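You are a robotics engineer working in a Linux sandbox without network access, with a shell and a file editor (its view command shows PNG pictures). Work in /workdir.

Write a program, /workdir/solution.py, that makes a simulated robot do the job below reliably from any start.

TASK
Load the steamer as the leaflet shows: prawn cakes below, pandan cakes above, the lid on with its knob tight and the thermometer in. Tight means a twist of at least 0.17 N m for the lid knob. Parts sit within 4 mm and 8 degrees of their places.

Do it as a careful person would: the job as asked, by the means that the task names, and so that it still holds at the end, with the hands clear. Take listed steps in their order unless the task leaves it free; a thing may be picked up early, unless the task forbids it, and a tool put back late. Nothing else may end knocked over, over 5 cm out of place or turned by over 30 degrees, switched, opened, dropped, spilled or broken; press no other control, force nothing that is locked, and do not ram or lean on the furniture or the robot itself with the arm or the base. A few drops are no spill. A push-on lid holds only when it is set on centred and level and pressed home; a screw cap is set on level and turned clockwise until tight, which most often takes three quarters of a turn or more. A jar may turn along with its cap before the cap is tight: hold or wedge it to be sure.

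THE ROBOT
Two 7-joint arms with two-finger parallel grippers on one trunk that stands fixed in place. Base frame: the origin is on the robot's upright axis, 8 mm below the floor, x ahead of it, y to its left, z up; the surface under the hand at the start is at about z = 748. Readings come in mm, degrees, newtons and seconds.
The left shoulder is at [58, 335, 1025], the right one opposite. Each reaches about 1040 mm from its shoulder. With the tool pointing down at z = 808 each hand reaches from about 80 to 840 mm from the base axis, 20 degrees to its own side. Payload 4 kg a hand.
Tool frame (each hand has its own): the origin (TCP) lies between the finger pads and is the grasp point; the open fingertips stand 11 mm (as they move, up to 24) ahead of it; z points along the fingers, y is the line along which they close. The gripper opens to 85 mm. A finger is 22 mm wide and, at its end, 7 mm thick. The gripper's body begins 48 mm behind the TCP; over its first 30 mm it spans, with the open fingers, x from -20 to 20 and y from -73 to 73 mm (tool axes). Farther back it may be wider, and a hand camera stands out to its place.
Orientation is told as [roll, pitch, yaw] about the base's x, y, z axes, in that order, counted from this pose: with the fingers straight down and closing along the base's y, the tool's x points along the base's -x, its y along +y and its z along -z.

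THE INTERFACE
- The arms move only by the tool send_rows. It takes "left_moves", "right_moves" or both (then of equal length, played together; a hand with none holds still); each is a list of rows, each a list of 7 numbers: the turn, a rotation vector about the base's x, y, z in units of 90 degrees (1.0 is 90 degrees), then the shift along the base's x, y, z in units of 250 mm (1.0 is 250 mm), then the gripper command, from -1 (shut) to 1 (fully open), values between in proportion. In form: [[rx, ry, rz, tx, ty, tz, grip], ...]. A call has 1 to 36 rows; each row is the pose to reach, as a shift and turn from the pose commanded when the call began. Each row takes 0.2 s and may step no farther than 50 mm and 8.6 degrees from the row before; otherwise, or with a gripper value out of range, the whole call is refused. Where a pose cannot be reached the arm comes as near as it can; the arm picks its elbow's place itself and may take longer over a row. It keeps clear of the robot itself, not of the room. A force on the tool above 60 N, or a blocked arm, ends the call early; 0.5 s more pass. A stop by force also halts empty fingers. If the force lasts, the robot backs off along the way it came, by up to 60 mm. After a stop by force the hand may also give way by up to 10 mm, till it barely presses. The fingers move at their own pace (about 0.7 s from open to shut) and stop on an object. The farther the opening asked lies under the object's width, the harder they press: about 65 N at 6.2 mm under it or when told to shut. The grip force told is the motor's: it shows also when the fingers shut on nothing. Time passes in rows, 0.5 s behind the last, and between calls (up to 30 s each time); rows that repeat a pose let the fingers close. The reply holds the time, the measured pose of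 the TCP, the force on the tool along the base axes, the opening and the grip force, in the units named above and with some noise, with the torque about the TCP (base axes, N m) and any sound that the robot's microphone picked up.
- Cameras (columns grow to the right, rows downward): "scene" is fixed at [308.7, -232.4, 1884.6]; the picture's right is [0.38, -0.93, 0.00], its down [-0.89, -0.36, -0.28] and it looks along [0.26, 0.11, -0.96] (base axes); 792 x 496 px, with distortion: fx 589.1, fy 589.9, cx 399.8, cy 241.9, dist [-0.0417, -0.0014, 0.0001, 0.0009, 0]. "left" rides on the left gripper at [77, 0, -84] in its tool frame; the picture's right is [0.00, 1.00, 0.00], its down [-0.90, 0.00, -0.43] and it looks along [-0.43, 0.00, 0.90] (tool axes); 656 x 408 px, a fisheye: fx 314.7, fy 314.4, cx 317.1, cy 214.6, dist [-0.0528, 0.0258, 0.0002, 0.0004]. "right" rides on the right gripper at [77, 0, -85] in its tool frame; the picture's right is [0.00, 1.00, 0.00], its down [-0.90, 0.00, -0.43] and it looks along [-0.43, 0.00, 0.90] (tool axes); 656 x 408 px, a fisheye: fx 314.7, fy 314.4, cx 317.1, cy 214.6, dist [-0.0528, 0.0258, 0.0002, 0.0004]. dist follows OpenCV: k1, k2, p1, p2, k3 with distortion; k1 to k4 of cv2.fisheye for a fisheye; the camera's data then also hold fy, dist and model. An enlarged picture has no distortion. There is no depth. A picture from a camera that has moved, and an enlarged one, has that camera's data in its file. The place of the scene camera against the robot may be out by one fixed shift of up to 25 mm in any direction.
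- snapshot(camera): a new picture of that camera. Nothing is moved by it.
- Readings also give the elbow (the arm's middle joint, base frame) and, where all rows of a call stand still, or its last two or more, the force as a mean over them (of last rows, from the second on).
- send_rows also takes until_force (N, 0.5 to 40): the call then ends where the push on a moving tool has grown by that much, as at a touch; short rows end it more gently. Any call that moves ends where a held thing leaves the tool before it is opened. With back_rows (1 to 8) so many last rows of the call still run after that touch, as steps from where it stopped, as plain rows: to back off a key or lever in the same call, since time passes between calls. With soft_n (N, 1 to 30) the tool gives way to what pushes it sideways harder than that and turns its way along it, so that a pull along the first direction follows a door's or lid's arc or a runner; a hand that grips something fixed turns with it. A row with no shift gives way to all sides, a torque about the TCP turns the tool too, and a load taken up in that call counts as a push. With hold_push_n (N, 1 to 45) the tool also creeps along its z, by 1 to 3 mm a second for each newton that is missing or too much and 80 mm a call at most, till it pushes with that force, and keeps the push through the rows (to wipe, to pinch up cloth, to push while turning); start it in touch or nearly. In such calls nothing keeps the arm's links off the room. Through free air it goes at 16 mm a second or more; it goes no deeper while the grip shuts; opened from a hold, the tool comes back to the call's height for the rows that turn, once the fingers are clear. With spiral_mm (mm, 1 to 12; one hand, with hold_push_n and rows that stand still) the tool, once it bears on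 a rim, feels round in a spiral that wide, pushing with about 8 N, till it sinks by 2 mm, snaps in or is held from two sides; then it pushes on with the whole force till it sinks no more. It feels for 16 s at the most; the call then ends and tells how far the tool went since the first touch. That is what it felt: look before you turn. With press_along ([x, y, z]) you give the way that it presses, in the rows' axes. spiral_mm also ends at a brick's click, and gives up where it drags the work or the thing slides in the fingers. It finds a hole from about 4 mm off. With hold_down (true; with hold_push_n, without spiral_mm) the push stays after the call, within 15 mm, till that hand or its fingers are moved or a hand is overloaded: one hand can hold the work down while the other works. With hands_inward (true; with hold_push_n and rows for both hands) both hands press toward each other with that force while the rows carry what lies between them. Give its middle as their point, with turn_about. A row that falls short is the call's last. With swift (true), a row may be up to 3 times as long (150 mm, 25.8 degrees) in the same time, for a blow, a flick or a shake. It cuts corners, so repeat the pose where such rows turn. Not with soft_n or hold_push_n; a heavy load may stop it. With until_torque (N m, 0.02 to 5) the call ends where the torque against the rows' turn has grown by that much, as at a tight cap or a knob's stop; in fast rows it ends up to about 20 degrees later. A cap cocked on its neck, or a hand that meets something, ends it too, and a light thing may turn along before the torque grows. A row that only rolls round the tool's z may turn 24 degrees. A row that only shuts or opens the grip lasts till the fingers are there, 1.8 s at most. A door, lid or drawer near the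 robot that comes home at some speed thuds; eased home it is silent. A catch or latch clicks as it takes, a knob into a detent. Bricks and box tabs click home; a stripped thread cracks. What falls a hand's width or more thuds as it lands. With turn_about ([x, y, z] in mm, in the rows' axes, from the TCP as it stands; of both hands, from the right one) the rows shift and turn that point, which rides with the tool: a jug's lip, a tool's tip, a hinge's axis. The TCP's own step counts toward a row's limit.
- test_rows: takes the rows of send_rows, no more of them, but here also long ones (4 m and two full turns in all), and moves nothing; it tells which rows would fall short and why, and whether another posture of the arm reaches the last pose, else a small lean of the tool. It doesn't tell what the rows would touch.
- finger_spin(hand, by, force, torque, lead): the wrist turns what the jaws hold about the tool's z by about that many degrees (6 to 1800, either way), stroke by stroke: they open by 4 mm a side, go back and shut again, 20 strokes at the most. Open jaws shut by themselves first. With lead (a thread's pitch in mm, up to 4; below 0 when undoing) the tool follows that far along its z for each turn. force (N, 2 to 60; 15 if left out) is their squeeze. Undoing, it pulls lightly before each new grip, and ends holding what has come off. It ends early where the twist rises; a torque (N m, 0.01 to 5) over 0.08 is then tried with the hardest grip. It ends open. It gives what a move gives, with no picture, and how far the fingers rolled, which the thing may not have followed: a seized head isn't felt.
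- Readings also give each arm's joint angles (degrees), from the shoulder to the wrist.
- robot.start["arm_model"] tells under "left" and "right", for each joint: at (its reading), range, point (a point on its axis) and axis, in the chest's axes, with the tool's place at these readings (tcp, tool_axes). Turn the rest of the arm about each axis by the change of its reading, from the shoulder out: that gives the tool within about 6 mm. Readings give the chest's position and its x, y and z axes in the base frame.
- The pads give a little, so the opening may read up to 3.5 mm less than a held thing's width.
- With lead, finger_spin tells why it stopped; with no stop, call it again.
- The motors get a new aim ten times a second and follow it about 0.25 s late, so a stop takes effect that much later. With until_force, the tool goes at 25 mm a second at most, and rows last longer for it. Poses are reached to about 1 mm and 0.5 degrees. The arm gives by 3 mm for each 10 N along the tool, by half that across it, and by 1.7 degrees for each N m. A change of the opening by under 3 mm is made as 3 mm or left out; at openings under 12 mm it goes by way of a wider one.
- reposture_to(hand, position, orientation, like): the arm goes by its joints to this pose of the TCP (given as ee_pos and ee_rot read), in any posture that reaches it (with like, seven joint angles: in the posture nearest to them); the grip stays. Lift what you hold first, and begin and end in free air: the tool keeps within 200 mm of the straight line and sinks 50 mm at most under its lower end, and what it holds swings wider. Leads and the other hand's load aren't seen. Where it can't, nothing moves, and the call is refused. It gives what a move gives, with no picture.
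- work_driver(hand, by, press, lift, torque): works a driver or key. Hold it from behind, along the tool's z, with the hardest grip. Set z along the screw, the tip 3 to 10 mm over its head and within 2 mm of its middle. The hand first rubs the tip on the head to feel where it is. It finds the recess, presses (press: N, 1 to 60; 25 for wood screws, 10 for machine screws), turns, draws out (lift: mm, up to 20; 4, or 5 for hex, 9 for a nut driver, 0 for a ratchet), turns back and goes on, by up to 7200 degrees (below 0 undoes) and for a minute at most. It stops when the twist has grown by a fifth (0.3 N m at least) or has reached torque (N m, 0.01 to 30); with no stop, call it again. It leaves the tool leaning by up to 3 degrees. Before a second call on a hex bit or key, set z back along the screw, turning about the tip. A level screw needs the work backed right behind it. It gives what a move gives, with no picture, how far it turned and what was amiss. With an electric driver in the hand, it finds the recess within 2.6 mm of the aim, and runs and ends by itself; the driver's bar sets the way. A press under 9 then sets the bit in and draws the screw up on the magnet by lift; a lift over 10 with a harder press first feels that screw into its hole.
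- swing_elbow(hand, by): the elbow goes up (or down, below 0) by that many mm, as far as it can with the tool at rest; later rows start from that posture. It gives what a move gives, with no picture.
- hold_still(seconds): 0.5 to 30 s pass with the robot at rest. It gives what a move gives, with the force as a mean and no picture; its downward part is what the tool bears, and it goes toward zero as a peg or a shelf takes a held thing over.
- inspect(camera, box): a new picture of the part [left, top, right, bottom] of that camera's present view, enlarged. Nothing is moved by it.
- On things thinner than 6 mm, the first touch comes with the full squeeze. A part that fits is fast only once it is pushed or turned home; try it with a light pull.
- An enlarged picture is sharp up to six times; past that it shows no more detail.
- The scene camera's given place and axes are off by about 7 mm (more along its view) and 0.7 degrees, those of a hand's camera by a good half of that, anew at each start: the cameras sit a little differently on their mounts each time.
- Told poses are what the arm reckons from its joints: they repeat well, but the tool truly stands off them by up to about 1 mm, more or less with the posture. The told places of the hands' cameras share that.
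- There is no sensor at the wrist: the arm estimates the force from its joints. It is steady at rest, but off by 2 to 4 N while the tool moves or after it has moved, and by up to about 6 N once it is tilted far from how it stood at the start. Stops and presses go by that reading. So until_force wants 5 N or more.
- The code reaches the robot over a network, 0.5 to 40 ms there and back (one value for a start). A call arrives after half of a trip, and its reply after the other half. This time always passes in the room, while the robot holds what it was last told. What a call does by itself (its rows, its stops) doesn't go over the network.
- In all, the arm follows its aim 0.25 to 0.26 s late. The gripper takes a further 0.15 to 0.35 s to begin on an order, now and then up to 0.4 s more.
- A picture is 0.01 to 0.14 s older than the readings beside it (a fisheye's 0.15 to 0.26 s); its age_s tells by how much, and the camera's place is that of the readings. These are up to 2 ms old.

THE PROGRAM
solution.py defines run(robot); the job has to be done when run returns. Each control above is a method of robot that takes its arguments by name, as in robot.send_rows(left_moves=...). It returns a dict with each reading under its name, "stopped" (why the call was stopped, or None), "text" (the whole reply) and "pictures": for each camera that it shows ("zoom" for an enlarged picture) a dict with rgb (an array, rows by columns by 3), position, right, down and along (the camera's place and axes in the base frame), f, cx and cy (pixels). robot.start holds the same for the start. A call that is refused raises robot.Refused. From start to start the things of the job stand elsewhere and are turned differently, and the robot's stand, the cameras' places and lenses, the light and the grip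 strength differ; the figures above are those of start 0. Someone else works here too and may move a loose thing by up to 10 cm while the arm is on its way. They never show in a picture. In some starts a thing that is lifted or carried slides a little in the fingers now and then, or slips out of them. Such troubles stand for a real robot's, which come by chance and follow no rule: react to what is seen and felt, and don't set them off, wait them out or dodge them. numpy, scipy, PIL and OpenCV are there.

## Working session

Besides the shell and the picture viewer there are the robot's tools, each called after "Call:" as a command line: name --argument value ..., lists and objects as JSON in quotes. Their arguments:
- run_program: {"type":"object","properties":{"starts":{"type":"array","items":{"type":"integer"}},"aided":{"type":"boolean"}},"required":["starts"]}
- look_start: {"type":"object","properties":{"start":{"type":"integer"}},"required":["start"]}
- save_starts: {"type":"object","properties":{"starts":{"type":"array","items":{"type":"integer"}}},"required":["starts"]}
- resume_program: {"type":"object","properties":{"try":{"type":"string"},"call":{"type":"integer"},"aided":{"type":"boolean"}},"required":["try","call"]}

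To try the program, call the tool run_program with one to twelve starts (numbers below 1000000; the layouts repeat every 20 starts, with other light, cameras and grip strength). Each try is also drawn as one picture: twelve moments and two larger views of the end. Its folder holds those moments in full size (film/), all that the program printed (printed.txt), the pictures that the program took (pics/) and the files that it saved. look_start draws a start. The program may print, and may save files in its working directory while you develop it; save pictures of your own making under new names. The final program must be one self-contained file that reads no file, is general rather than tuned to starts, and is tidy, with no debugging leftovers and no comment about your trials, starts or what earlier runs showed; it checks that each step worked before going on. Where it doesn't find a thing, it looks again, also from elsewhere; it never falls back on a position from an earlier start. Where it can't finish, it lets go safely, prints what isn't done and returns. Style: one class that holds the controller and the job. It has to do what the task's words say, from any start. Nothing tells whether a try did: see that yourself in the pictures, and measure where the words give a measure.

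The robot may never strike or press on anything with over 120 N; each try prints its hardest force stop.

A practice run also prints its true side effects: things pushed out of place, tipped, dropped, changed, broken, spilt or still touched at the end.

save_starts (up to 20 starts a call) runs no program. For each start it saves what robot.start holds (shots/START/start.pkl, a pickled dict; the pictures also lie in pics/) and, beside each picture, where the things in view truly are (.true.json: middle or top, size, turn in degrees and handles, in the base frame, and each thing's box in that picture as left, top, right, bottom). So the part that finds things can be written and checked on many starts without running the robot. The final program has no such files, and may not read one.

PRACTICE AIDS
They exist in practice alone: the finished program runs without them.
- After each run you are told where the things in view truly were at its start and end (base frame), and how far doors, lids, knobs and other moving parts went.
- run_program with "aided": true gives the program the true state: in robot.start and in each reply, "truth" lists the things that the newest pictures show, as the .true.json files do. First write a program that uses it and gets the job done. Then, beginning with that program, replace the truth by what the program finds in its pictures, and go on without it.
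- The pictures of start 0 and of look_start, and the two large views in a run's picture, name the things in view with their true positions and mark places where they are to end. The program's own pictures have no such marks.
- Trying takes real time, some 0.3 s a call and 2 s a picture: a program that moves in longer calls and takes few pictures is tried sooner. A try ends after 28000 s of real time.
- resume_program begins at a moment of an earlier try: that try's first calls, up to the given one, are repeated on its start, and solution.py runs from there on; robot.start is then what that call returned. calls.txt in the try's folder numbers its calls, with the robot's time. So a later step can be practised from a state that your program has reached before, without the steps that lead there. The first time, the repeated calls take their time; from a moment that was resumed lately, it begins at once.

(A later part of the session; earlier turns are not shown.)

```bash
cd /workdir/dev; export OMP_NUM_THREADS=1; cat x9.py; echo ------; cat u17.py; echo -----; cat u15.py | head -40
```

```text
RNG=np.random.default_rng()
def state(s,tag,kind,cam='left'):
    s.robot.inspect(camera=cam,box=[220,80,420,300])
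    L=[(t['name'][:12],*t['centre'],t['yaw'],t['tilt']) for t in S['truth'] if abs(t['centre'][0]-s.parts['pot'].at[0])<80 and abs(t['centre'][1]-s.parts['pot'].at[1])<80]
    log('STATE',repr((tag,kind,'',L)))
    g=lambda n:np.array(max((t for t in L if t[0]==n),key=lambda t:t[3])[1:6])
    return g('steamer lid'),g('steamer tier'),g('steamer pot')
_knob=Dev.set_knob
def set_knob(s):
    if S.get('boss'): return _knob(s)
    S['boss']=1; lid=s.parts['lid']; h=bearing(lid.at-SHOULDER['right'])
    s.make_ready('right'); s.travel('right',*grip_pose(LID,lid.at+Z*30,h),40); s.move('right',by=Z*-30)
    l,t,p=state(s,'start','S','right'); l0=l.copy(); t0=time.time(); at=lambda l,z:lid.at+flat(l[:3]-l0[:3])+Z*z
    while time.time()-t0<1500:
        o=[0,16,18.5][RNG.integers(3)]; kind='boss%g'%o
        try:
            s.move('right',*grip_pose(LID,at(l,0)+flat(RNG.normal(0,.5,3)),h))
            s.set_opening('right',o); l,t,p=state(s,'1close',kind,'right')
            by=np.clip(wrap(p[3]-l[3],180),-15,15); c=(t+p)/2
            s.move('right',by=Z*16,shift=8); s.move('right',*grip_pose(LID,at(c,16),h+by)); state(s,'2lift',kind,'right')
            s.move('right',*grip_pose(LID,at(c,-2),h+by),shift=2.5,until_force=6); s.set_opening('right',40); l,t,p=state(s,'3open',kind,'right'); log('YAWERR',kind,wrap(l[3]-p[3],180))
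        except RuntimeError as x:
            print('Setback',kind,x); s.set_opening('right',40); l,t,p=state(s,'fail',kind,'right')
    s.move('right',by=Z*36); SteamerLoader.persist(s,partial(s.stack,'right','lid',LID),0); s.examine_top('right',LID); s.attempt=0
    return _knob(s)
Dev.set_knob=set_knob
_tighten=Dev.tighten
def tighten(s):
    SteamerLoader.persist(s,partial(_tighten,s),2); SteamerLoader.persist(s,s.straighten_lid,3)
    lid=s.examine_top('right',KNOBBED_LID); s.park('right')
    seat=lid.at+Z*KNOB_SEAT; ahead=bearing(lid.at-SHOULDER['left'])
    s.travel('left',*grip_pose(KNOB,seat+Z*20,ahead),48); seat+=s.knob_offset(seat,ahead,0)
    l,t,p=state(s,'start','S'); l0=l.copy(); up=lambda l,z:grip_pose(KNOB,seat+flat(l[:3]-l0[:3])+Z*(z-4),ahead)
    fork=lambda l,d=0:fork_pose(lid.at+flat(l[:3]-l0[:3])+d,yaw_of(lid)+l[3]-l0[3])
    s.travel('right',*fork(l,Z*22),24); s.move('right',*fork(l),shift=4); s.move('left',*up(l,0)); t0=time.time()
    while time.time()-t0<4200:
        kind='ABCD'[RNG.integers(4)]
        try:
            e=flat(RNG.normal(0,.5,3)); s.move('right',*fork(l,e+Z*2*(kind=='D')))
            if kind=='D':
                s.move('left',*up(l,0)); s.set_opening('left',30); s.move('left',by=Z*3.5); state(s,'0left',kind)
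            if kind=='C': s.set_opening('right',19)
            s.set_opening('right',dict(A=0,B=12.5,C=14.5,D=0)[kind]); l,t,p=state(s,'1close',kind)
            if kind=='D': s.set_opening('left',44); s.move('right',by=Z*1.5)
            else: s.move('right',by=Z*3.5)
            if kind in'BC': state(s,'2lift',kind); s.set_opening('right',0)
            c=t+np.clip(p-t,-1,1)+np.clip(RNG.normal(0,.6,5),-1,1); c[3]=l[3]+np.clip(wrap(p[3]-l[3],180),-4,4)
            s.move('right',*fork(c,Z*3.5)); state(s,'3air',kind)
            s.set_opening('right',24); l,t,p=state(s,'4drop',kind)
            if l[4]>1.5: raise RuntimeError('riding')
        except RuntimeError as x:
            print('Setback',kind,str(x)[:60]); s.set_opening('left',44); s.set_opening('right',30); s.move('right',by=Z*25); l,t,p=state(s,'fail',kind)
            s.move('left',*up(l,0)); s.set_opening('left',30); s.move('left',by=Z*6); s.move('left',up(t,3)[0],tool(ahead+np.clip(wrap(p[3]-l[3],180),-20,20)),shift=2); s.move('left',by=Z*-3); s.set_opening('left',44)
            l,t,p=state(s,'fail2',kind); s.opening['right']=24; s.move('right',*fork(l,Z*22))
    s.move('right',by=Z*25); s.move('left',by=Z*25)
    return True
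Dev.tighten=tighten
def print(*a): log('PRINT',*a)
------
import sys; a=sys.argv[1:]; sys.argv=sys.argv[:1]
from u15 import *
N=collections.Counter(); K=collections.Counter(); T=collections.Counter()
for D in sorted(sum((glob.glob('/workdir/runs/'+x+'*') for x in a),[])):
    prev=None; out=[]; P=collections.Counter()
    for l in open(D+'/log.txt'):
        if ' PRINT ' in l: P[l.split('PRINT')[1].strip().replace('Setback: ','')[:45]]+=1
        if ' STATE ' in l:
            tag,kind,d=parse(l)
            if not(len(d['pot']) and len(d['lid']) and len(d['tier'])==2): continue
            if prev and prev['lid'][0,4]<4:
                for k in('prawn','pandan'): prev[k]=prev[k][prev[k][:,4]<2]
                c={k:ch(prev[k],d[k],d['pot'][0]) for k in d}
                Y=[y for k in('prawn','pandan') for _,y in c[k]]
                tilt=any(abs(y[4])>4 for y in Y); ev=tilt or any(abs(y[3])>2.5 for y in Y) or abs(c['tier'][-1][1][3])>1.5
                N[kind,tag]+=1; K[kind,tag]+=ev; T[kind,tag]+=tilt
                if ev: out.append('%s %s%s'%(l.split()[2],kind,'!'*tilt))
            prev=d
    print(D[-3:],*out,dict(P))
for ph in sorted({k[0] for k in N}): print(ph,'  '.join('%s %d%s/%d'%(k[1].replace('set_opening','o').replace('straighten_lid','m').replace('tighten1','m').replace('hold_lid','m'),K[k],'!'*T[k],N[k]) for k in sorted(N,key=lambda k:k[1].split('.')[-1]) if k[0]==ph and (N[k]>8 or K[k])))
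-----
import sys,glob,collections,numpy as np
def parse(l):
    tag,kind,v,L=eval(l.split('STATE',1)[1]); A=lambda n:np.array([t[1:6] for t in L if t[0].startswith(n)],float).reshape(-1,5)
    return tag,kind+str(v),dict(pot=A('steamer pot'),tier=A('steamer tier'),lid=A('steamer lid'),prawn=A('prawn'),pandan=A('pandan'))
def ch(a,b,c):
    out=[]
    for x in a:
        d=np.linalg.norm(b[:,:3]-x[:3],axis=1)
        if len(d) and d.min()<25:
            y=b[d.argmin()]-x; y[3]=(y[3]+180)%360-180
            out.append((np.degrees(np.arctan2(*(x-c)[1::-1]))//10,y))
    return out
f=lambda o:' '.join('%d:(%s)'%(a*10,','.join('%d'%v for v in y)) for a,y in sorted(o,key=lambda t:t[0]) if abs(y).max()>1.5)
for D in sorted(sum((glob.glob('/workdir/runs/'+a+'*') for a in sys.argv[1:]),[])):
    prev=None
    for l in open(D+'/log.txt'):
        if ' STATE ' in l:
            tag,kind,d=parse(l)
            if prev and len(d['pot']) and max([0,*prev['pandan'][:,4]])<3:
                c={k:ch(prev[k],d[k],d['pot'][0]) for k in d}
                if any(abs(y[3])>2.5 or abs(y[4])>2 for k in('prawn','pandan') for a,y in c[k]):
                    g=lambda y:','.join('%d'%v for v in y)
                    print(D[-3:],l.split()[2],kind,tag,'lid',g(c['lid'][0][1]),'t2',g(c['tier'][-1][1][[0,1,3]]),'| up',f(c['pandan']),'| low',f(c['prawn']))
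            prev=d
```

```bash
cd /workdir/dev; wc -l p1.py p2.py p3.py; cat p3.py
```

```text
  390 p1.py
  301 p2.py
  884 p3.py
 1575 total


class SteamerLoader:
    """Controls the two arms and loads the steamer. A setback raises RuntimeError, and the step is tried again."""

    def __init__(self, robot):
        self.robot, self.readings = robot, robot.start
        self.aim = {hand: self.reckon(hand) for hand in SIDE}
        self.opening = {hand: 85 for hand in SIDE}
        self.mount = {hand: np.zeros(6) for hand in SIDE}
        self.tier_views = {}
        self.table = 740.0                        # rough until the cameras have measured it
        self.parts = {}                           # by name; a held part keeps the place it was taken from
        self.held = {}                            # by hand: the part's name, place and axes in the tool's frame
        self.numbers = count(1)
        self.handled = None                       # the cake that was last reached for
        self.recounted, self.dropped = set(), set()
        self.failed_grips = []
        self.clutter = np.zeros((0, 3))
        self.free_spots = [np.array([550.0, 350, 0])]  # no furniture stands to the right of these
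        self.top = "pot"                          # the steamer's uppermost part
        self.yaw = -90.0                          # where the lid's grommet is to point
        self.screwed = 0                          # how far the knob has been turned
        self.attempt = 0                          # how often the present step has been tried before
        self.vacated = {hand: [] for hand in SIDE}  # where large parts have left room on the table

    # ------------------------------------------------------------ moving

    def read(self, hand, name):
        return np.array(self.readings[f"{hand}_{name}"], float)

    def pose(self, hand):
        axes = Rotation.from_euler("xyz", self.read(hand, "ee_rot"), degrees=True).as_matrix() @ tool(180)
        return self.read(hand, "ee_pos"), axes

    def reckon(self, hand):
        """The hand's coordinates, with the heading wound as far as its wrist is."""
        at, axes = self.pose(hand)
        return coordinates(at, axes, bearing(at - SHOULDER[hand]) - SIDE[hand] * self.read(hand, "joint angles")[6])

    def play(self, hand, stops, shift=45, twist=8.4, **limits):
        """Goes through the stops. Returns whether one of the limits ended the move early."""
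        way = [row for a, b in zip([self.aim[hand], *stops], stops) for row in waypoints(a, b, shift, twist)]
        while way:
            start, start_axes = pose_at(self.aim[hand])
            rows = ([*turn_of(axes @ start_axes.T) / 90, *(at - start) / 250, self.opening[hand] / 42.5 - 1]
                    for at, axes in map(pose_at, way[:36]))
            rows = np.array(list(takewhile(lambda row: norm(row[:3]) < 1.9, rows)))
            self.readings = self.robot.send_rows(**{f"{hand}_moves": rows.tolist()}, **limits)
            self.aim[hand], way = way[len(rows) - 1], way[len(rows):]
            stopped = self.readings["stopped"] or ""
            if stopped or "out of reach" in self.readings["text"]:
                self.aim[hand] = coordinates(*self.pose(hand), self.aim[hand][6])
                way = way and waypoints(self.aim[hand], way[0], shift, twist) + way[1:]
            if hand in self.held and ("left the tool" in stopped or not self.grips(hand)):
                self.dropped.add(self.held[hand][0])
                raise RuntimeError(f"the {self.part_with(hand)} slipped out of the {hand} hand")
            if stopped and not limits:
                raise RuntimeError(stopped)
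            if stopped:
                return True
        return False

    def move(self, hand, at=None, axes=None, by=0, pause=0, **options):
        """Moves straight to a pose or by a shift, and stays there for some rows."""
        now, now_axes = pose_at(self.aim[hand])
        goal = coordinates((now if at is None else at) + by, now_axes if axes is None else axes, self.aim[hand][6])
        return self.play(hand, [goal] * (1 + pause), **options)

    def set_opening(self, hand, opening):
        self.opening[hand] = opening
        self.move(hand)

    def grips(self, hand):
        return self.read(hand, "opening") > self.opening[hand] + 0.8

    def route(self, hand, goal):
        """Stops on the way to the goal that rise no higher than it takes to clear what stands there."""
        way = np.array([self.aim[hand], *waypoints(self.aim[hand], goal, 30, 8)])
        body, cylinders = hand_points(self.opening[hand]), self.obstacles()
        if hand in self.held:
            name, offset, turned = self.held[hand]
            shape = self.parts[name].shape
            load = offset + np.vstack([ring(shape.radius, 0, 20)[:, :3], Z * shape.height]) @ turned.T
            body = np.vstack([body, np.pad(load, [(0, 0), (0, 1)])])
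            if not shape.rests:
                way[:, 3:6] = turn(np.outer(way[:, 6] - goal[6], Z)) @ goal[3:6]
        for stop in way:
            stop[:3] -= overreach(hand, *pose_at(stop))
            points = stop[:3] + body[:, :3] @ pose_at(stop)[1].T
            aside = Y * min(0, (self.room_on_left(points) - body[:, 3]).min())
            near = cdist((points + aside)[:, :2], cylinders[:, :2]) < cylinders[:, 3] + body[:, 3:] + 14
            tops = np.where(near, cylinders[:, 2], 0).max(1, initial=self.table + 44)
            stop[:3] += aside + Z * max(0, (tops + body[:, 3] + 14 - points[:, 2]).max())
        heights = maximum_filter1d(way[:, 2], 3)
        way[:, 2] = np.minimum(np.maximum.accumulate(heights), np.maximum.accumulate(heights[::-1])[::-1])
        way[:, :3] -= [overreach(hand, *pose_at(stop)) for stop in way]
        return [*way, goal]

    def travel(self, hand, at, axes, opening=None, within=10):
        """Goes to a pose in free air."""
        self.opening[hand] = opening or self.opening[hand]
        goal = coordinates(at - overreach(hand, at, axes), axes, bearing(at - SHOULDER[hand]))
        self.play(hand, self.route(hand, goal) + [goal])
        reached = coordinates(*self.pose(hand), goal[6])
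        if norm(reached - goal) > 1.6:
            self.aim[hand] = reached
            self.play(hand, [goal, goal])
        if norm(coordinates(*self.pose(hand), goal[6]) - goal) > within:
            raise RuntimeError(f"the {hand} arm does not get to its pose")

    def middle(self):
        return self.parts["pot"].at[1] if "pot" in self.parts else 0

    def park(self, hand):
        """Takes the hand out of the other one's way."""
        at = np.array([520, self.middle() + SIDE[hand] * 410, self.table + 240])
        at[1] += min(0, self.room_on_left(at[None])[0] - 95)
        if norm(self.aim[hand][:3] - at) > 30:
            self.unwind(hand)
            self.travel(hand, at, tool(0))

    def unwind(self, hand):
        """Brings a wound-up arm back to its usual posture. A wrist that has flipped over is straightened for that."""
        joints = self.read(hand, "joint angles")
        if joints[[1, 5]].min() < 0 or abs(joints[[2, 4]]).max() > 55:
            lean, at = 45 * (joints[5] < 0), self.aim[hand][:3]
            high = np.array([520 + 3 * lean, SIDE[hand] * np.clip(SIDE[hand] * at[1], 220, 300), 1110])
            with suppress(self.robot.Refused):
                self.play(hand, self.route(hand, coordinates(high, tool(0, lean), 0)))
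                self.readings = self.robot.reposture_to(hand=hand, position=high.tolist(),
                                                        orientation=[0, int(lean), 180], like=HOME_JOINTS)
            self.aim[hand] = self.reckon(hand)

    def make_ready(self, hand):
        self.park(OTHER[hand])
        self.unwind(hand)

    # ------------------------------------------------------------ choosing poses

    def obstacles(self, least=0):
        """Cylinders (x, y, top, radius) around the known parts of at least that radius."""
        rows = [(0, 0, 0, 0)]
        for name, part in self.parts.items():
            if part.shape.radius >= least and all(name != load[0] for load in self.held.values()):
                bulk = np.array(part.shape.bulk)
                rows.append(np.column_stack([part.at + bulk[:, :3] @ part.axes.T, bulk[:, 3]]))
        return np.vstack(rows)

    def room_on_left(self, points):
        """Furniture may stand right beside the table, so the hands go no farther left than the job's things."""
        spots = np.array(self.free_spots)
        return (spots[:, 1] - 0.15 * abs(points[:, :1] - spots[:, 0])).max(1) - points[:, 1]

    def easiest(self, hand, poses, opening=85, penalties=0):
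        """The pose that suits the arm best and leaves the hand most room, and its cost."""
        body, cylinders, costs = hand_points(opening), self.obstacles(), []
        cylinders = cylinders[norm(cylinders[:, :2] - poses[0][0][:2]) < 400]
        clutter = self.clutter[norm(self.clutter - poses[0][0]) < 170]
        clutter = np.pad(flat(clutter) + Z * (self.table + 44), [(0, 0), (0, 1)])
        finger = body[:, 3] == 0
        for at, axes in poses:
            points = at + body[:, :3] @ axes.T
            depth = cylinders[:, 3] - norm(cylinders[:, :2] - (at + 14 * axes[:, 2])[:2])
            entered = (depth > 12) & (cylinders[:, 3] == TIER.radius)
            gaps = gaps_to(points, cylinders)
            gaps[np.ix_(finger, depth > 0)] = 99
            gaps[:, entered] = gaps_to(points, cylinders[entered] - [0, 0, 0, 4], -1)
            gaps = np.minimum(gaps.min(1, initial=99), self.room_on_left(points))
            gaps = np.minimum(gaps, points[:, 2] - self.table + 99 * finger) - body[:, 3]
            unknown = gaps_to(points, clutter).min(1, initial=99) - body[:, 3]
            cramp = sum(excess(10, gaps[group].min(), 1) + excess(10, unknown[group].min(), 1.4)
                        for group in (finger, ~finger))
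            failures = sum(alike((at, axes), pose) for pose in self.failed_grips)
            costs.append(strain(hand, at, axes) + cramp + excess(1, gaps.min(), 0.2) + 300 * failures)
        costs = np.add(costs, penalties)
        return poses[costs.argmin()], costs.min()

    # ------------------------------------------------------------ looking

    def picture(self, hand, at=None, radius=0):
        """The hand camera's whole view, or the enlarged surroundings of a point."""
        tcp, axes = self.pose(hand)
        if at is None:
            pic = self.robot.snapshot(camera=hand)["pictures"][hand]
        else:
            view = camera_at(self.robot.start["pictures"][hand], tcp + axes @ EYE, axes @ EYE_AXES)
            view = remounted(view, self.mount[hand])
            middle, half = project(view, at), view["f"] * radius / norm(at - view["position"])
            corners = np.clip(np.add([middle.real, middle.imag], [[-half], [half]]), 0, view["rgb"].shape[1::-1])
            pic = self.robot.inspect(camera=hand, box=corners.astype(int).ravel().tolist())["pictures"]["zoom"]
        opening = self.read(hand, "opening") + 5 * (hand in self.held)
        return remounted({**pic, "hand": (tcp, axes, opening)}, self.mount[hand])

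    def look_down(self, hand, at, distance, headings=range(-90, 91, 30), leans=range(-5, 46, 10), up=Z):
        """Aims the camera at a point, from straight above or from the given side if the arm can."""
        ahead = bearing(at - SHOULDER[hand])
        options = [tool(ahead + heading, lean) for heading, lean in product(headings, leans)]
        poses = [(at - axes @ (EYE + distance * EYE_AXES[:, 2]), axes) for axes in options]
        slants = [(angle(axes @ EYE_AXES[:, 2], -up) / 6) ** 2 for axes in options]
        self.make_ready(hand)
        pose, _ = self.easiest(hand, poses, penalties=slants)
        self.travel(hand, *pose, 85, within=80)

    def sweep(self, hand, rounds, first=()):
        """Pictures of the hand's side of the table; each round looks from other places."""
        changes = np.take([(0, 0, 0), (70, 50, -45), (-60, -40, 30)], rounds, axis=0, mode="wrap")
        views = [(change + view) * [1, SIDE[hand], SIDE[hand]] + Y * self.middle()
                 for change in changes for view in VANTAGES[hand]]
        for x, y, heading in [(*spot[:2], 0) for spot in first] + views:
            self.look_down(hand, np.array([x, y, self.table]), 390, [heading, heading - 45 * SIDE[hand]])
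            yield self.picture(hand)

    def hidden(self, pic, points, margin, least):
        """Whether the lines of sight to these points pass near a known part of at least that radius."""
        cylinders, eye = self.obstacles(least), pic["position"]
        slopes = (points - eye) / (points[:, 2:] - eye[2])
        return np.any([gaps_to(eye + slopes * (self.table + z - eye[2]), cylinders).min(1) < margin
                       for z in (0, 20, 40, 70, 100, 140, 180, 220, 260) if self.table + z < eye[2]], axis=0)

    def remember(self, name, part):
        self.parts[name] = part
        self.free_spots.append(part.at + Y * (part.shape.radius + 36))
        return part

    def note_cakes(self, pic):
        middles = circles(pic, 23.3, self.table + 26, 0.5)
        for middle in middles[~self.hidden(pic, middles, 3, 50)][:20]:
            cup = fit(pic, CUP, [(middle - Z * 26, UPRIGHT)], 3, SLIDE)
            plain = angle(Z, pic["position"] - middle) < 47 and in_sight(pic, middle + ring(20, 0, 12)[:, :3]).all()
            if plain and cup.score > 0.55 and flavour_of(pic, cup):
                known = [name for name, part in self.parts.items() if part.shape is CUP and norm(part.at - cup.at) < 40]
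                self.remember(known[0] if known else f"{flavour_of(pic, cup)} cake {next(self.numbers)}", cup)

    def note_clutter(self, pic):
        def plain(points):
            return (unit(pic["position"] - points) @ Z > 0.84) & in_sight(pic, points)

        points = clutter_in(pic, self.table)[0]
        points = points[plain(points)]
        self.clutter = np.vstack([self.clutter[~plain(self.clutter)], points[~self.hidden(pic, points, 9, 0)]])

    def nearest_level(self, at):
        return flat(at) + Z * min(self.table + LEVELS, key=lambda z: abs(z - at[2]))

    def look_closely(self, hand, shape, at, up=Z):
        """Measures a part from above, if it is there."""
        return self.look_at_large(hand, shape, at, up) if shape.radius > 50 else self.look_at_small(hand, shape, at)

    def look_at_small(self, hand, shape, at):
        """A second, slanting view tells the part from things of another height."""
        at = self.nearest_level(at) if self.on_steamer(at) else flat(at) + Z * self.table
        middle = at + Z * shape.height / 2
        self.look_down(hand, middle, 230)
        part = locate(self.picture(hand, middle, 60), shape, at, 25, FREE)
        if part.score < 0.45:
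            return None
        self.look_down(hand, part.at, 230, leans=ASLANT)
        again = fit(self.picture(hand, part.at, 60), shape, [(part.at, part.axes)], 8, SLIDE_TURN)
        return part if again.score > 0.45 and norm(again.at - part.at) < 3 else None
< truncated lines 265-605 >
...lace = self.steady_top(self.picture(hand)).at + hole
        self.seat(hand, place, levelled(self.in_hand(hand).axes), 10)
        self.release(hand)
        pic = self.picture(hand, place + Z * 20, 70)
        with suppress(RuntimeError):
            place = self.steady_top(pic).at + hole
        if not seated(pic, place):
            raise RuntimeError(f"the {name} does not sit in its hole")
        self.parts[f"loaded {name}"] = self.parts.pop(name)._replace(at=place)

    def find_cakes(self, flavour):
        """Looks for the cakes that are not known; one that was handled but not loaded may now lie anywhere."""
        last = self.parts.pop(self.handled, None)
        near = "right" if (last.at[1] < self.middle() if last else self.attempt % 2) else "left"
        if last or self.attempt and self.lacks(flavour):
            self.check_tier(near, flavour)
        for hand, first in ((near, [last.at] if last else []), (OTHER[near], [])):
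            pics = self.sweep(hand, [self.attempt + 1], first)
            while self.lacks(flavour) and (pic := next(pics, None)):
                cup = self.spot(hand, pic, FALLEN_CUP)
                if cup and tilt_of(cup) > 25:
                    self.add_cake(flavour, cup)
                    self.note_clutter(self.picture(hand))
                else:
                    self.note_cakes(pic)

    def check_tier(self, hand, flavour):
        """Notes anew which cakes sit in the top tier's holes, and which lie in it otherwise."""
        tier = self.examine_top(hand, TIER)
        middle, holes = tier.at + Z * 30, HOLES @ tier.axes.T
        above = self.picture(hand, middle, 110)
        self.look_down(hand, middle, 240, leans=ASLANT)
        aslant = self.picture(hand, middle, 110)
        self.parts = {name: part for name, part in self.parts.items() if not (flavour in name and self.brought(name))}
        taken = [place for place in tier.at + holes + Z * CUP_SEAT if seated(aslant, place)]
        for place in taken:
            self.add_cake(f"loaded {flavour}", Found(CUP, place, UPRIGHT, 1))
        strays = strays_in(tier, above, aslant)
        while self.lacks(flavour) and (cup := next(strays, None)):
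            if all(norm(cup.at - place - Z * 20) > 19 for place in taken):
                taken.append(cup.at - Z * 20)
                self.add_cake(flavour, cup)

    def brought(self, name):
        return name in self.parts and self.on_steamer(self.parts[name].at)

    def knob_on(self, seat):
        self.look_down("right", seat, 200, leans=ASLANT)
        seen = fit(self.picture("right", seat + Z * 15, 45), KNOB, [(seat, UPRIGHT)], 8, SLIDE)
        return seen.score > 0.4 and norm(seen.at - seat) < 5

    def set_knob(self):
        lid = self.examine_top("right", LID) if self.attempt > self.brought("knob") else self.parts["lid"]
        seat = lid.at + Z * KNOB_SEAT
        if self.brought("knob") and self.knob_on(seat):
            return True
        knob = self.examine("right", "knob", *((KNOB, FALLEN_KNOB) if self.attempt else (KNOB,)))
        self.note_clutter(self.picture("right"))
        if knob.shape is FALLEN_KNOB:
            return self.set_upright("knob")
        self.carry("right", "knob", seat, 0)

    def tighten(self):
        """The left hand screws the knob down, while the right one holds the lid by its grommet."""
        lid = self.examine_top("right", KNOBBED_LID)
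        seat, ahead = lid.at + Z * KNOB_SEAT, bearing(lid.at - SHOULDER["left"])
        short = norm(overreach("left", *grip_pose(KNOB, seat, 0)))
        lean, half = (short / 3.2, 50) if short > 11 else (0, 100)
        self.park("right")
        self.travel("left", *grip_pose(KNOB, seat + Z * 20, ahead - half, lean), KNOB.grip.loose)
        seat += np.mean([self.knob_offset(seat, heading, lean) for heading in (ahead - half, ahead + half)], 0)
        seat += self.hold_lid(lid)
        if self.round_knob(seat, ahead + half, lean, until_force=10):
            raise RuntimeError("the fingers met something at the knob")
        for _ in range(1300 // half):
            self.set_opening("left", KNOB.grip.firm)
            if not self.grips("left"):
                raise RuntimeError("the fingers did not close on the knob")
            if tight := self.stroke(seat - Z * 0.5, ahead - half, lean):
                break
            self.set_opening("left", 44)
            self.round_knob(seat, ahead + half, lean)
        self.set_opening("right", 36)
        self.round_knob(seat, self.aim["left"][6] + wrap(self.yaw - yaw_of(lid)) + 2, lean)
        self.move("left", by=Z * -2)
        self.set_opening("left", 44)
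        for hand in SIDE:
            self.move(hand, by=Z * 20, shift=10)
        self.screwed *= tight                     # a knob that never gets tight has not taken the thread
        return tight

    def hold_lid(self, lid):
        """Pinches the grommet and eases the lid up and off the tier's wall. Returns how far that has moved the knob."""
        at, axes = fork_pose(lid.at, yaw_of(lid))
        self.travel("right", at + Z * 22, axes, 24)
        if self.move("right", at, shift=4, until_force=8) and self.aim["right"][2] > at[2] + 3:
            raise RuntimeError("the fingers met something at the grommet")
        self.set_opening("right", 0)
        if not self.grips("right"):
            raise RuntimeError("the fingers did not close on the grommet")
        shift = flat(self.parts["upper tier"].at - lid.at)
        shift = unit(shift) * min(norm(shift), 2) * (norm(shift) < 5)
        self.move("right", at + Z * 3.5, axes)
        self.move("right", by=shift)
        return shift + Z * 2

    def sunk(self):
        return Z * THREAD_PITCH * min(self.screwed / 360, THREAD_TURNS)

    def round_knob(self, seat, heading, lean, **limits):
        """Takes the left hand round the knob's axis to that heading."""
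        start = self.aim["left"][6]
        headings = np.linspace(start, heading, 2 + int(abs(heading - start) / 23))
        stops = [coordinates(*grip_pose(KNOB, seat - self.sunk(), a, lean), a) for a in headings]
        stopped = self.play("left", stops, twist=8.4 if lean else 23.5, **limits)
        self.screwed += (start - self.aim["left"][6]) * (self.opening["left"] <= KNOB.grip.firm)
        return stopped

    def knob_offset(self, seat, heading, lean):
        self.round_knob(seat + Z * 20, heading, lean)
        knob = fit(self.picture("left", seat + Z * 20, 40), KNOB, [(seat - self.sunk(), UPRIGHT)], 6, SLIDE)
        if knob.score < 0.4:
            raise RuntimeError("the knob is not where it was")
        return flat(knob.at - seat)

    def stroke(self, seat, end, lean):
        """Turns the gripped knob: briskly while the thread runs free, then by feel. Returns whether it is tight."""
        brisk = min(360 * THREAD_TURNS - 40 - self.screwed, self.aim["left"][6] - end)
        if brisk > 1:
            self.round_knob(seat, self.aim["left"][6] - brisk, lean, until_torque=0.7)
        if self.aim["left"][6] < end + 1:
            return False
        self.set_opening("left", 0)
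        self.set_opening("right", 19)
        if self.turn_by_feel(seat, end, lean):
            return True
        self.set_opening("right", 0)
        return False

    def turn_by_feel(self, seat, end, lean):
        """The twist shows in how far the loose grommet pushes the right hand aside, about 1 mm for 0.12 N m.

        The left arm gives way as well, and is aimed against that so that the lid stays centred.
        Weak fingers may slip on the tight knob, so a lesser twist that lasts will also do.
        """
        bias, strained = 0, 0
        while (heading := self.aim["left"][6]) > end + 1:
            give = (self.pose("right")[0] - self.aim["right"][:3]) @ toward(self.yaw - 90)
            strained += give > 1.6
            if give > 2.6 or strained > 9:
                self.round_knob(seat, heading + give + 1.5, lean)
                return True
            bias = np.clip(bias + 0.7 * flat(grip_pose(KNOB, seat, heading, lean)[0] - self.pose("left")[0]), -4, 4)
            self.round_knob(seat + bias, heading - min(4, 3.9 - give), lean)
        return False

    def straighten_lid(self):
        """Eases the lid back by its knob if it has followed the tightening; lifted, it puts no twist on the thread.

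        It goes past the middle by its play, which brings the tier under it back as well.
        """
        lid = self.examine_top("right", KNOBBED_LID)
        by, shift = wrap(self.yaw - yaw_of(lid)), self.to_centre(lid, 5 + 3 * tilt_of(lid))
        if abs(by) < 4 and norm(shift) < 1.6 + self.attempt and tilt_of(lid) < 1.5:
            return True
        up, rise = lid.axes[:, 2], Z * 2 * max(0, tilt_of(lid) - 1)
        shift += unit(flat(up)) * rise.any()      # a lid that rides on the rim has to go toward its low side
        knob = Found(KNOB, lid.at + lid.axes @ (Z * KNOB_SEAT - self.sunk()), lid.axes, 1)
        place = self.nearest_level(lid.at) + shift + Z * KNOB_SEAT - self.sunk()
        poses = [grip_pose(KNOB, knob.at + 24 * up, a, lean, up=up) for a in range(-90, 91, 15) for lean in (0, 12)]
        pose, _ = self.easiest("right", poses, KNOB.grip.loose, [(shift @ axes[:, 0]) ** 2 for _, axes in poses])
        self.travel("right", *pose, KNOB.grip.loose)
        self.move("right", by=-24 * up, until_force=10)
        self.close_on("right", "knob", knob)
        self.move("right", by=Z * 3 + rise, shift=1.5)
        for beyond in (rise if rise.any() else self.to_centre(lid, 3.4) / 2, 0):
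            self.move("right", *self.holding("right", place + beyond + Z * 3, turn(Z * self.yaw)), shift=1, twist=2)
        self.move("right", by=Z * -1.8)
        self.release("right")
        self.parts["lid"] = lid._replace(at=self.nearest_level(lid.at) + shift, axes=turn(Z * self.yaw))

    def gauge_place(self):
        return self.parts["lid"].at + self.parts["lid"].axes @ GROMMET + Z * 6

    def insertion(self, offset, turned):
        """The tool pose that holds the thermometer just over the grommet, away from the knob, and its cost."""
        above, headings = self.gauge_place() + Z * (GAUGE.height + 8), range(0, 360, 12)
        return self.easiest("right", [(above - tool(a) @ turned.T @ offset, tool(a) @ turned.T) for a in headings],
                            GAUGE.grip.loose, [excess(abs(wrap(a - self.yaw - 180)), 40, 3) for a in headings])

    def resting(self, slant):
        """How to stand the thermometer on its edge at a free spot: the tool's axes, the dial's place, the cost."""
        plans = []
        for spot, heading, droop in product(self.vacated["right"], range(0, 360, 20), (0, 8)):
            gauge = Found(GAUGE, spot + Z * GAUGE.radius, turn(Z * heading) @ turn(Y * (90 - droop)), 1)
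            put, cost = self.grip_across("right", gauge, slant)
            regrip = self.grip_across("right", gauge, -75)[1] if put else 0
            plans.append((put and put[1], gauge.at, cost + droop + regrip))
        return min(plans, key=lambda plan: plan[2])

    def gauge_in(self):
        place = self.gauge_place()
        self.look_down("right", place, 170, leans=ASLANT)
        poses = [(place + Z * z, tool(0)) for z in range(0, 21, 2)]
        seen = fit(self.picture("right", place, 40), GAUGE, poses, 3, SHIFT, tries=11)
        return seen.score > 0.4 and norm(seen.at - place) < 5

    def insert_gauge(self):
        """Takes the thermometer and puts it in; if it lies the wrong way for that, first stands it on its edge."""
        if self.brought("thermometer") and self.gauge_in():
            return True
        if self.attempt:
            self.examine_top("right", KNOBBED_LID)
        gauge, plans = self.examine("right", "thermometer", GAUGE), []
        self.note_clutter(self.picture("right"))
        for slant in range(-145, 146, 10):
            pick, cost = self.grip_across("right", gauge, slant)
            if pick and -90 < slant < -60:
                _, more = self.insertion(14 * Z, turn(Y * slant))
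                plans.append((cost + more + ((slant + 75) / 8) ** 2, pick, slant, None))
            elif pick:
                *rest, more = self.resting(slant)
                plans.append((cost + more + 40, pick, slant, rest))
        _, pick, slant, rest = min(plans, key=lambda plan: plan[0])
        self.parts["thermometer"] = gauge._replace(axes=pick[1] @ turn(Y * slant))
        self.grasp("right", "thermometer", *pick)
        if rest:
            return self.set_down("right", rest[1], rest[0] @ self.held["right"][2])
        self.travel("right", *self.insertion(*self.held["right"][1:])[0])
        self.regard("right")
        self.seat("right", self.gauge_place(), levelled(self.in_hand("right").axes, -Z), 30)
        self.release("right")

    def stand_back(self):
        for hand in SIDE:
            self.park(hand)
        return True

    def let_go(self, hand):
        """Frees the hand: what it carries is put back, anything else is let go of where it is."""
        for _ in range(3):
            try:
                if hand in self.held:
                    return self.put_back(hand)
                self.set_opening(hand, min(self.read(hand, "opening") + 8, 85))
                return self.move(hand, by=Z * 30, shift=15)
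            except Exception as setback:
                print(f"Setback: {setback}")

    def persist(self, step, tries):
        for self.attempt in range(tries):
            try:
                if step():
                    return True
            except Exception as setback:
                print(f"Setback: {setback}")
                for hand in sorted(SIDE, key=lambda h: h in self.held):
                    self.let_go(hand)
        return False

    def job(self):
        return [("measuring the left camera", partial(self.view_tier, "left", "lower tier"), 4),
                ("measuring the right camera", partial(self.view_tier, "right", "upper tier"), 4),
                ("surveying the table", self.survey, 3),
                ("the lower tier", partial(self.stack, "left", "lower tier", TIER), 7),
                ("the prawn cakes", partial(self.fill, "prawn"), 18),
                ("the upper tier", partial(self.stack, "right", "upper tier", TIER), 7),
                ("the pandan cakes", partial(self.fill, "pandan"), 18),
                ("the lid", partial(self.stack, "right", "lid", LID), 7),
                ("the knob", self.set_knob, 8),
                ("tightening the knob", self.tighten, 3),
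                ("straightening the lid", self.straighten_lid, 4),
                ("the thermometer", self.insert_gauge, 9)]

    def run(self):
        job = self.job()
        while job and self.persist(*job[0][1:]):
            job.pop(0)
        self.persist(self.stand_back, 3)
        print("Not done: " + ", ".join(label for label, _, _ in job) if job else "The steamer is loaded.")


def run(robot):
    SteamerLoader(robot).run()
```

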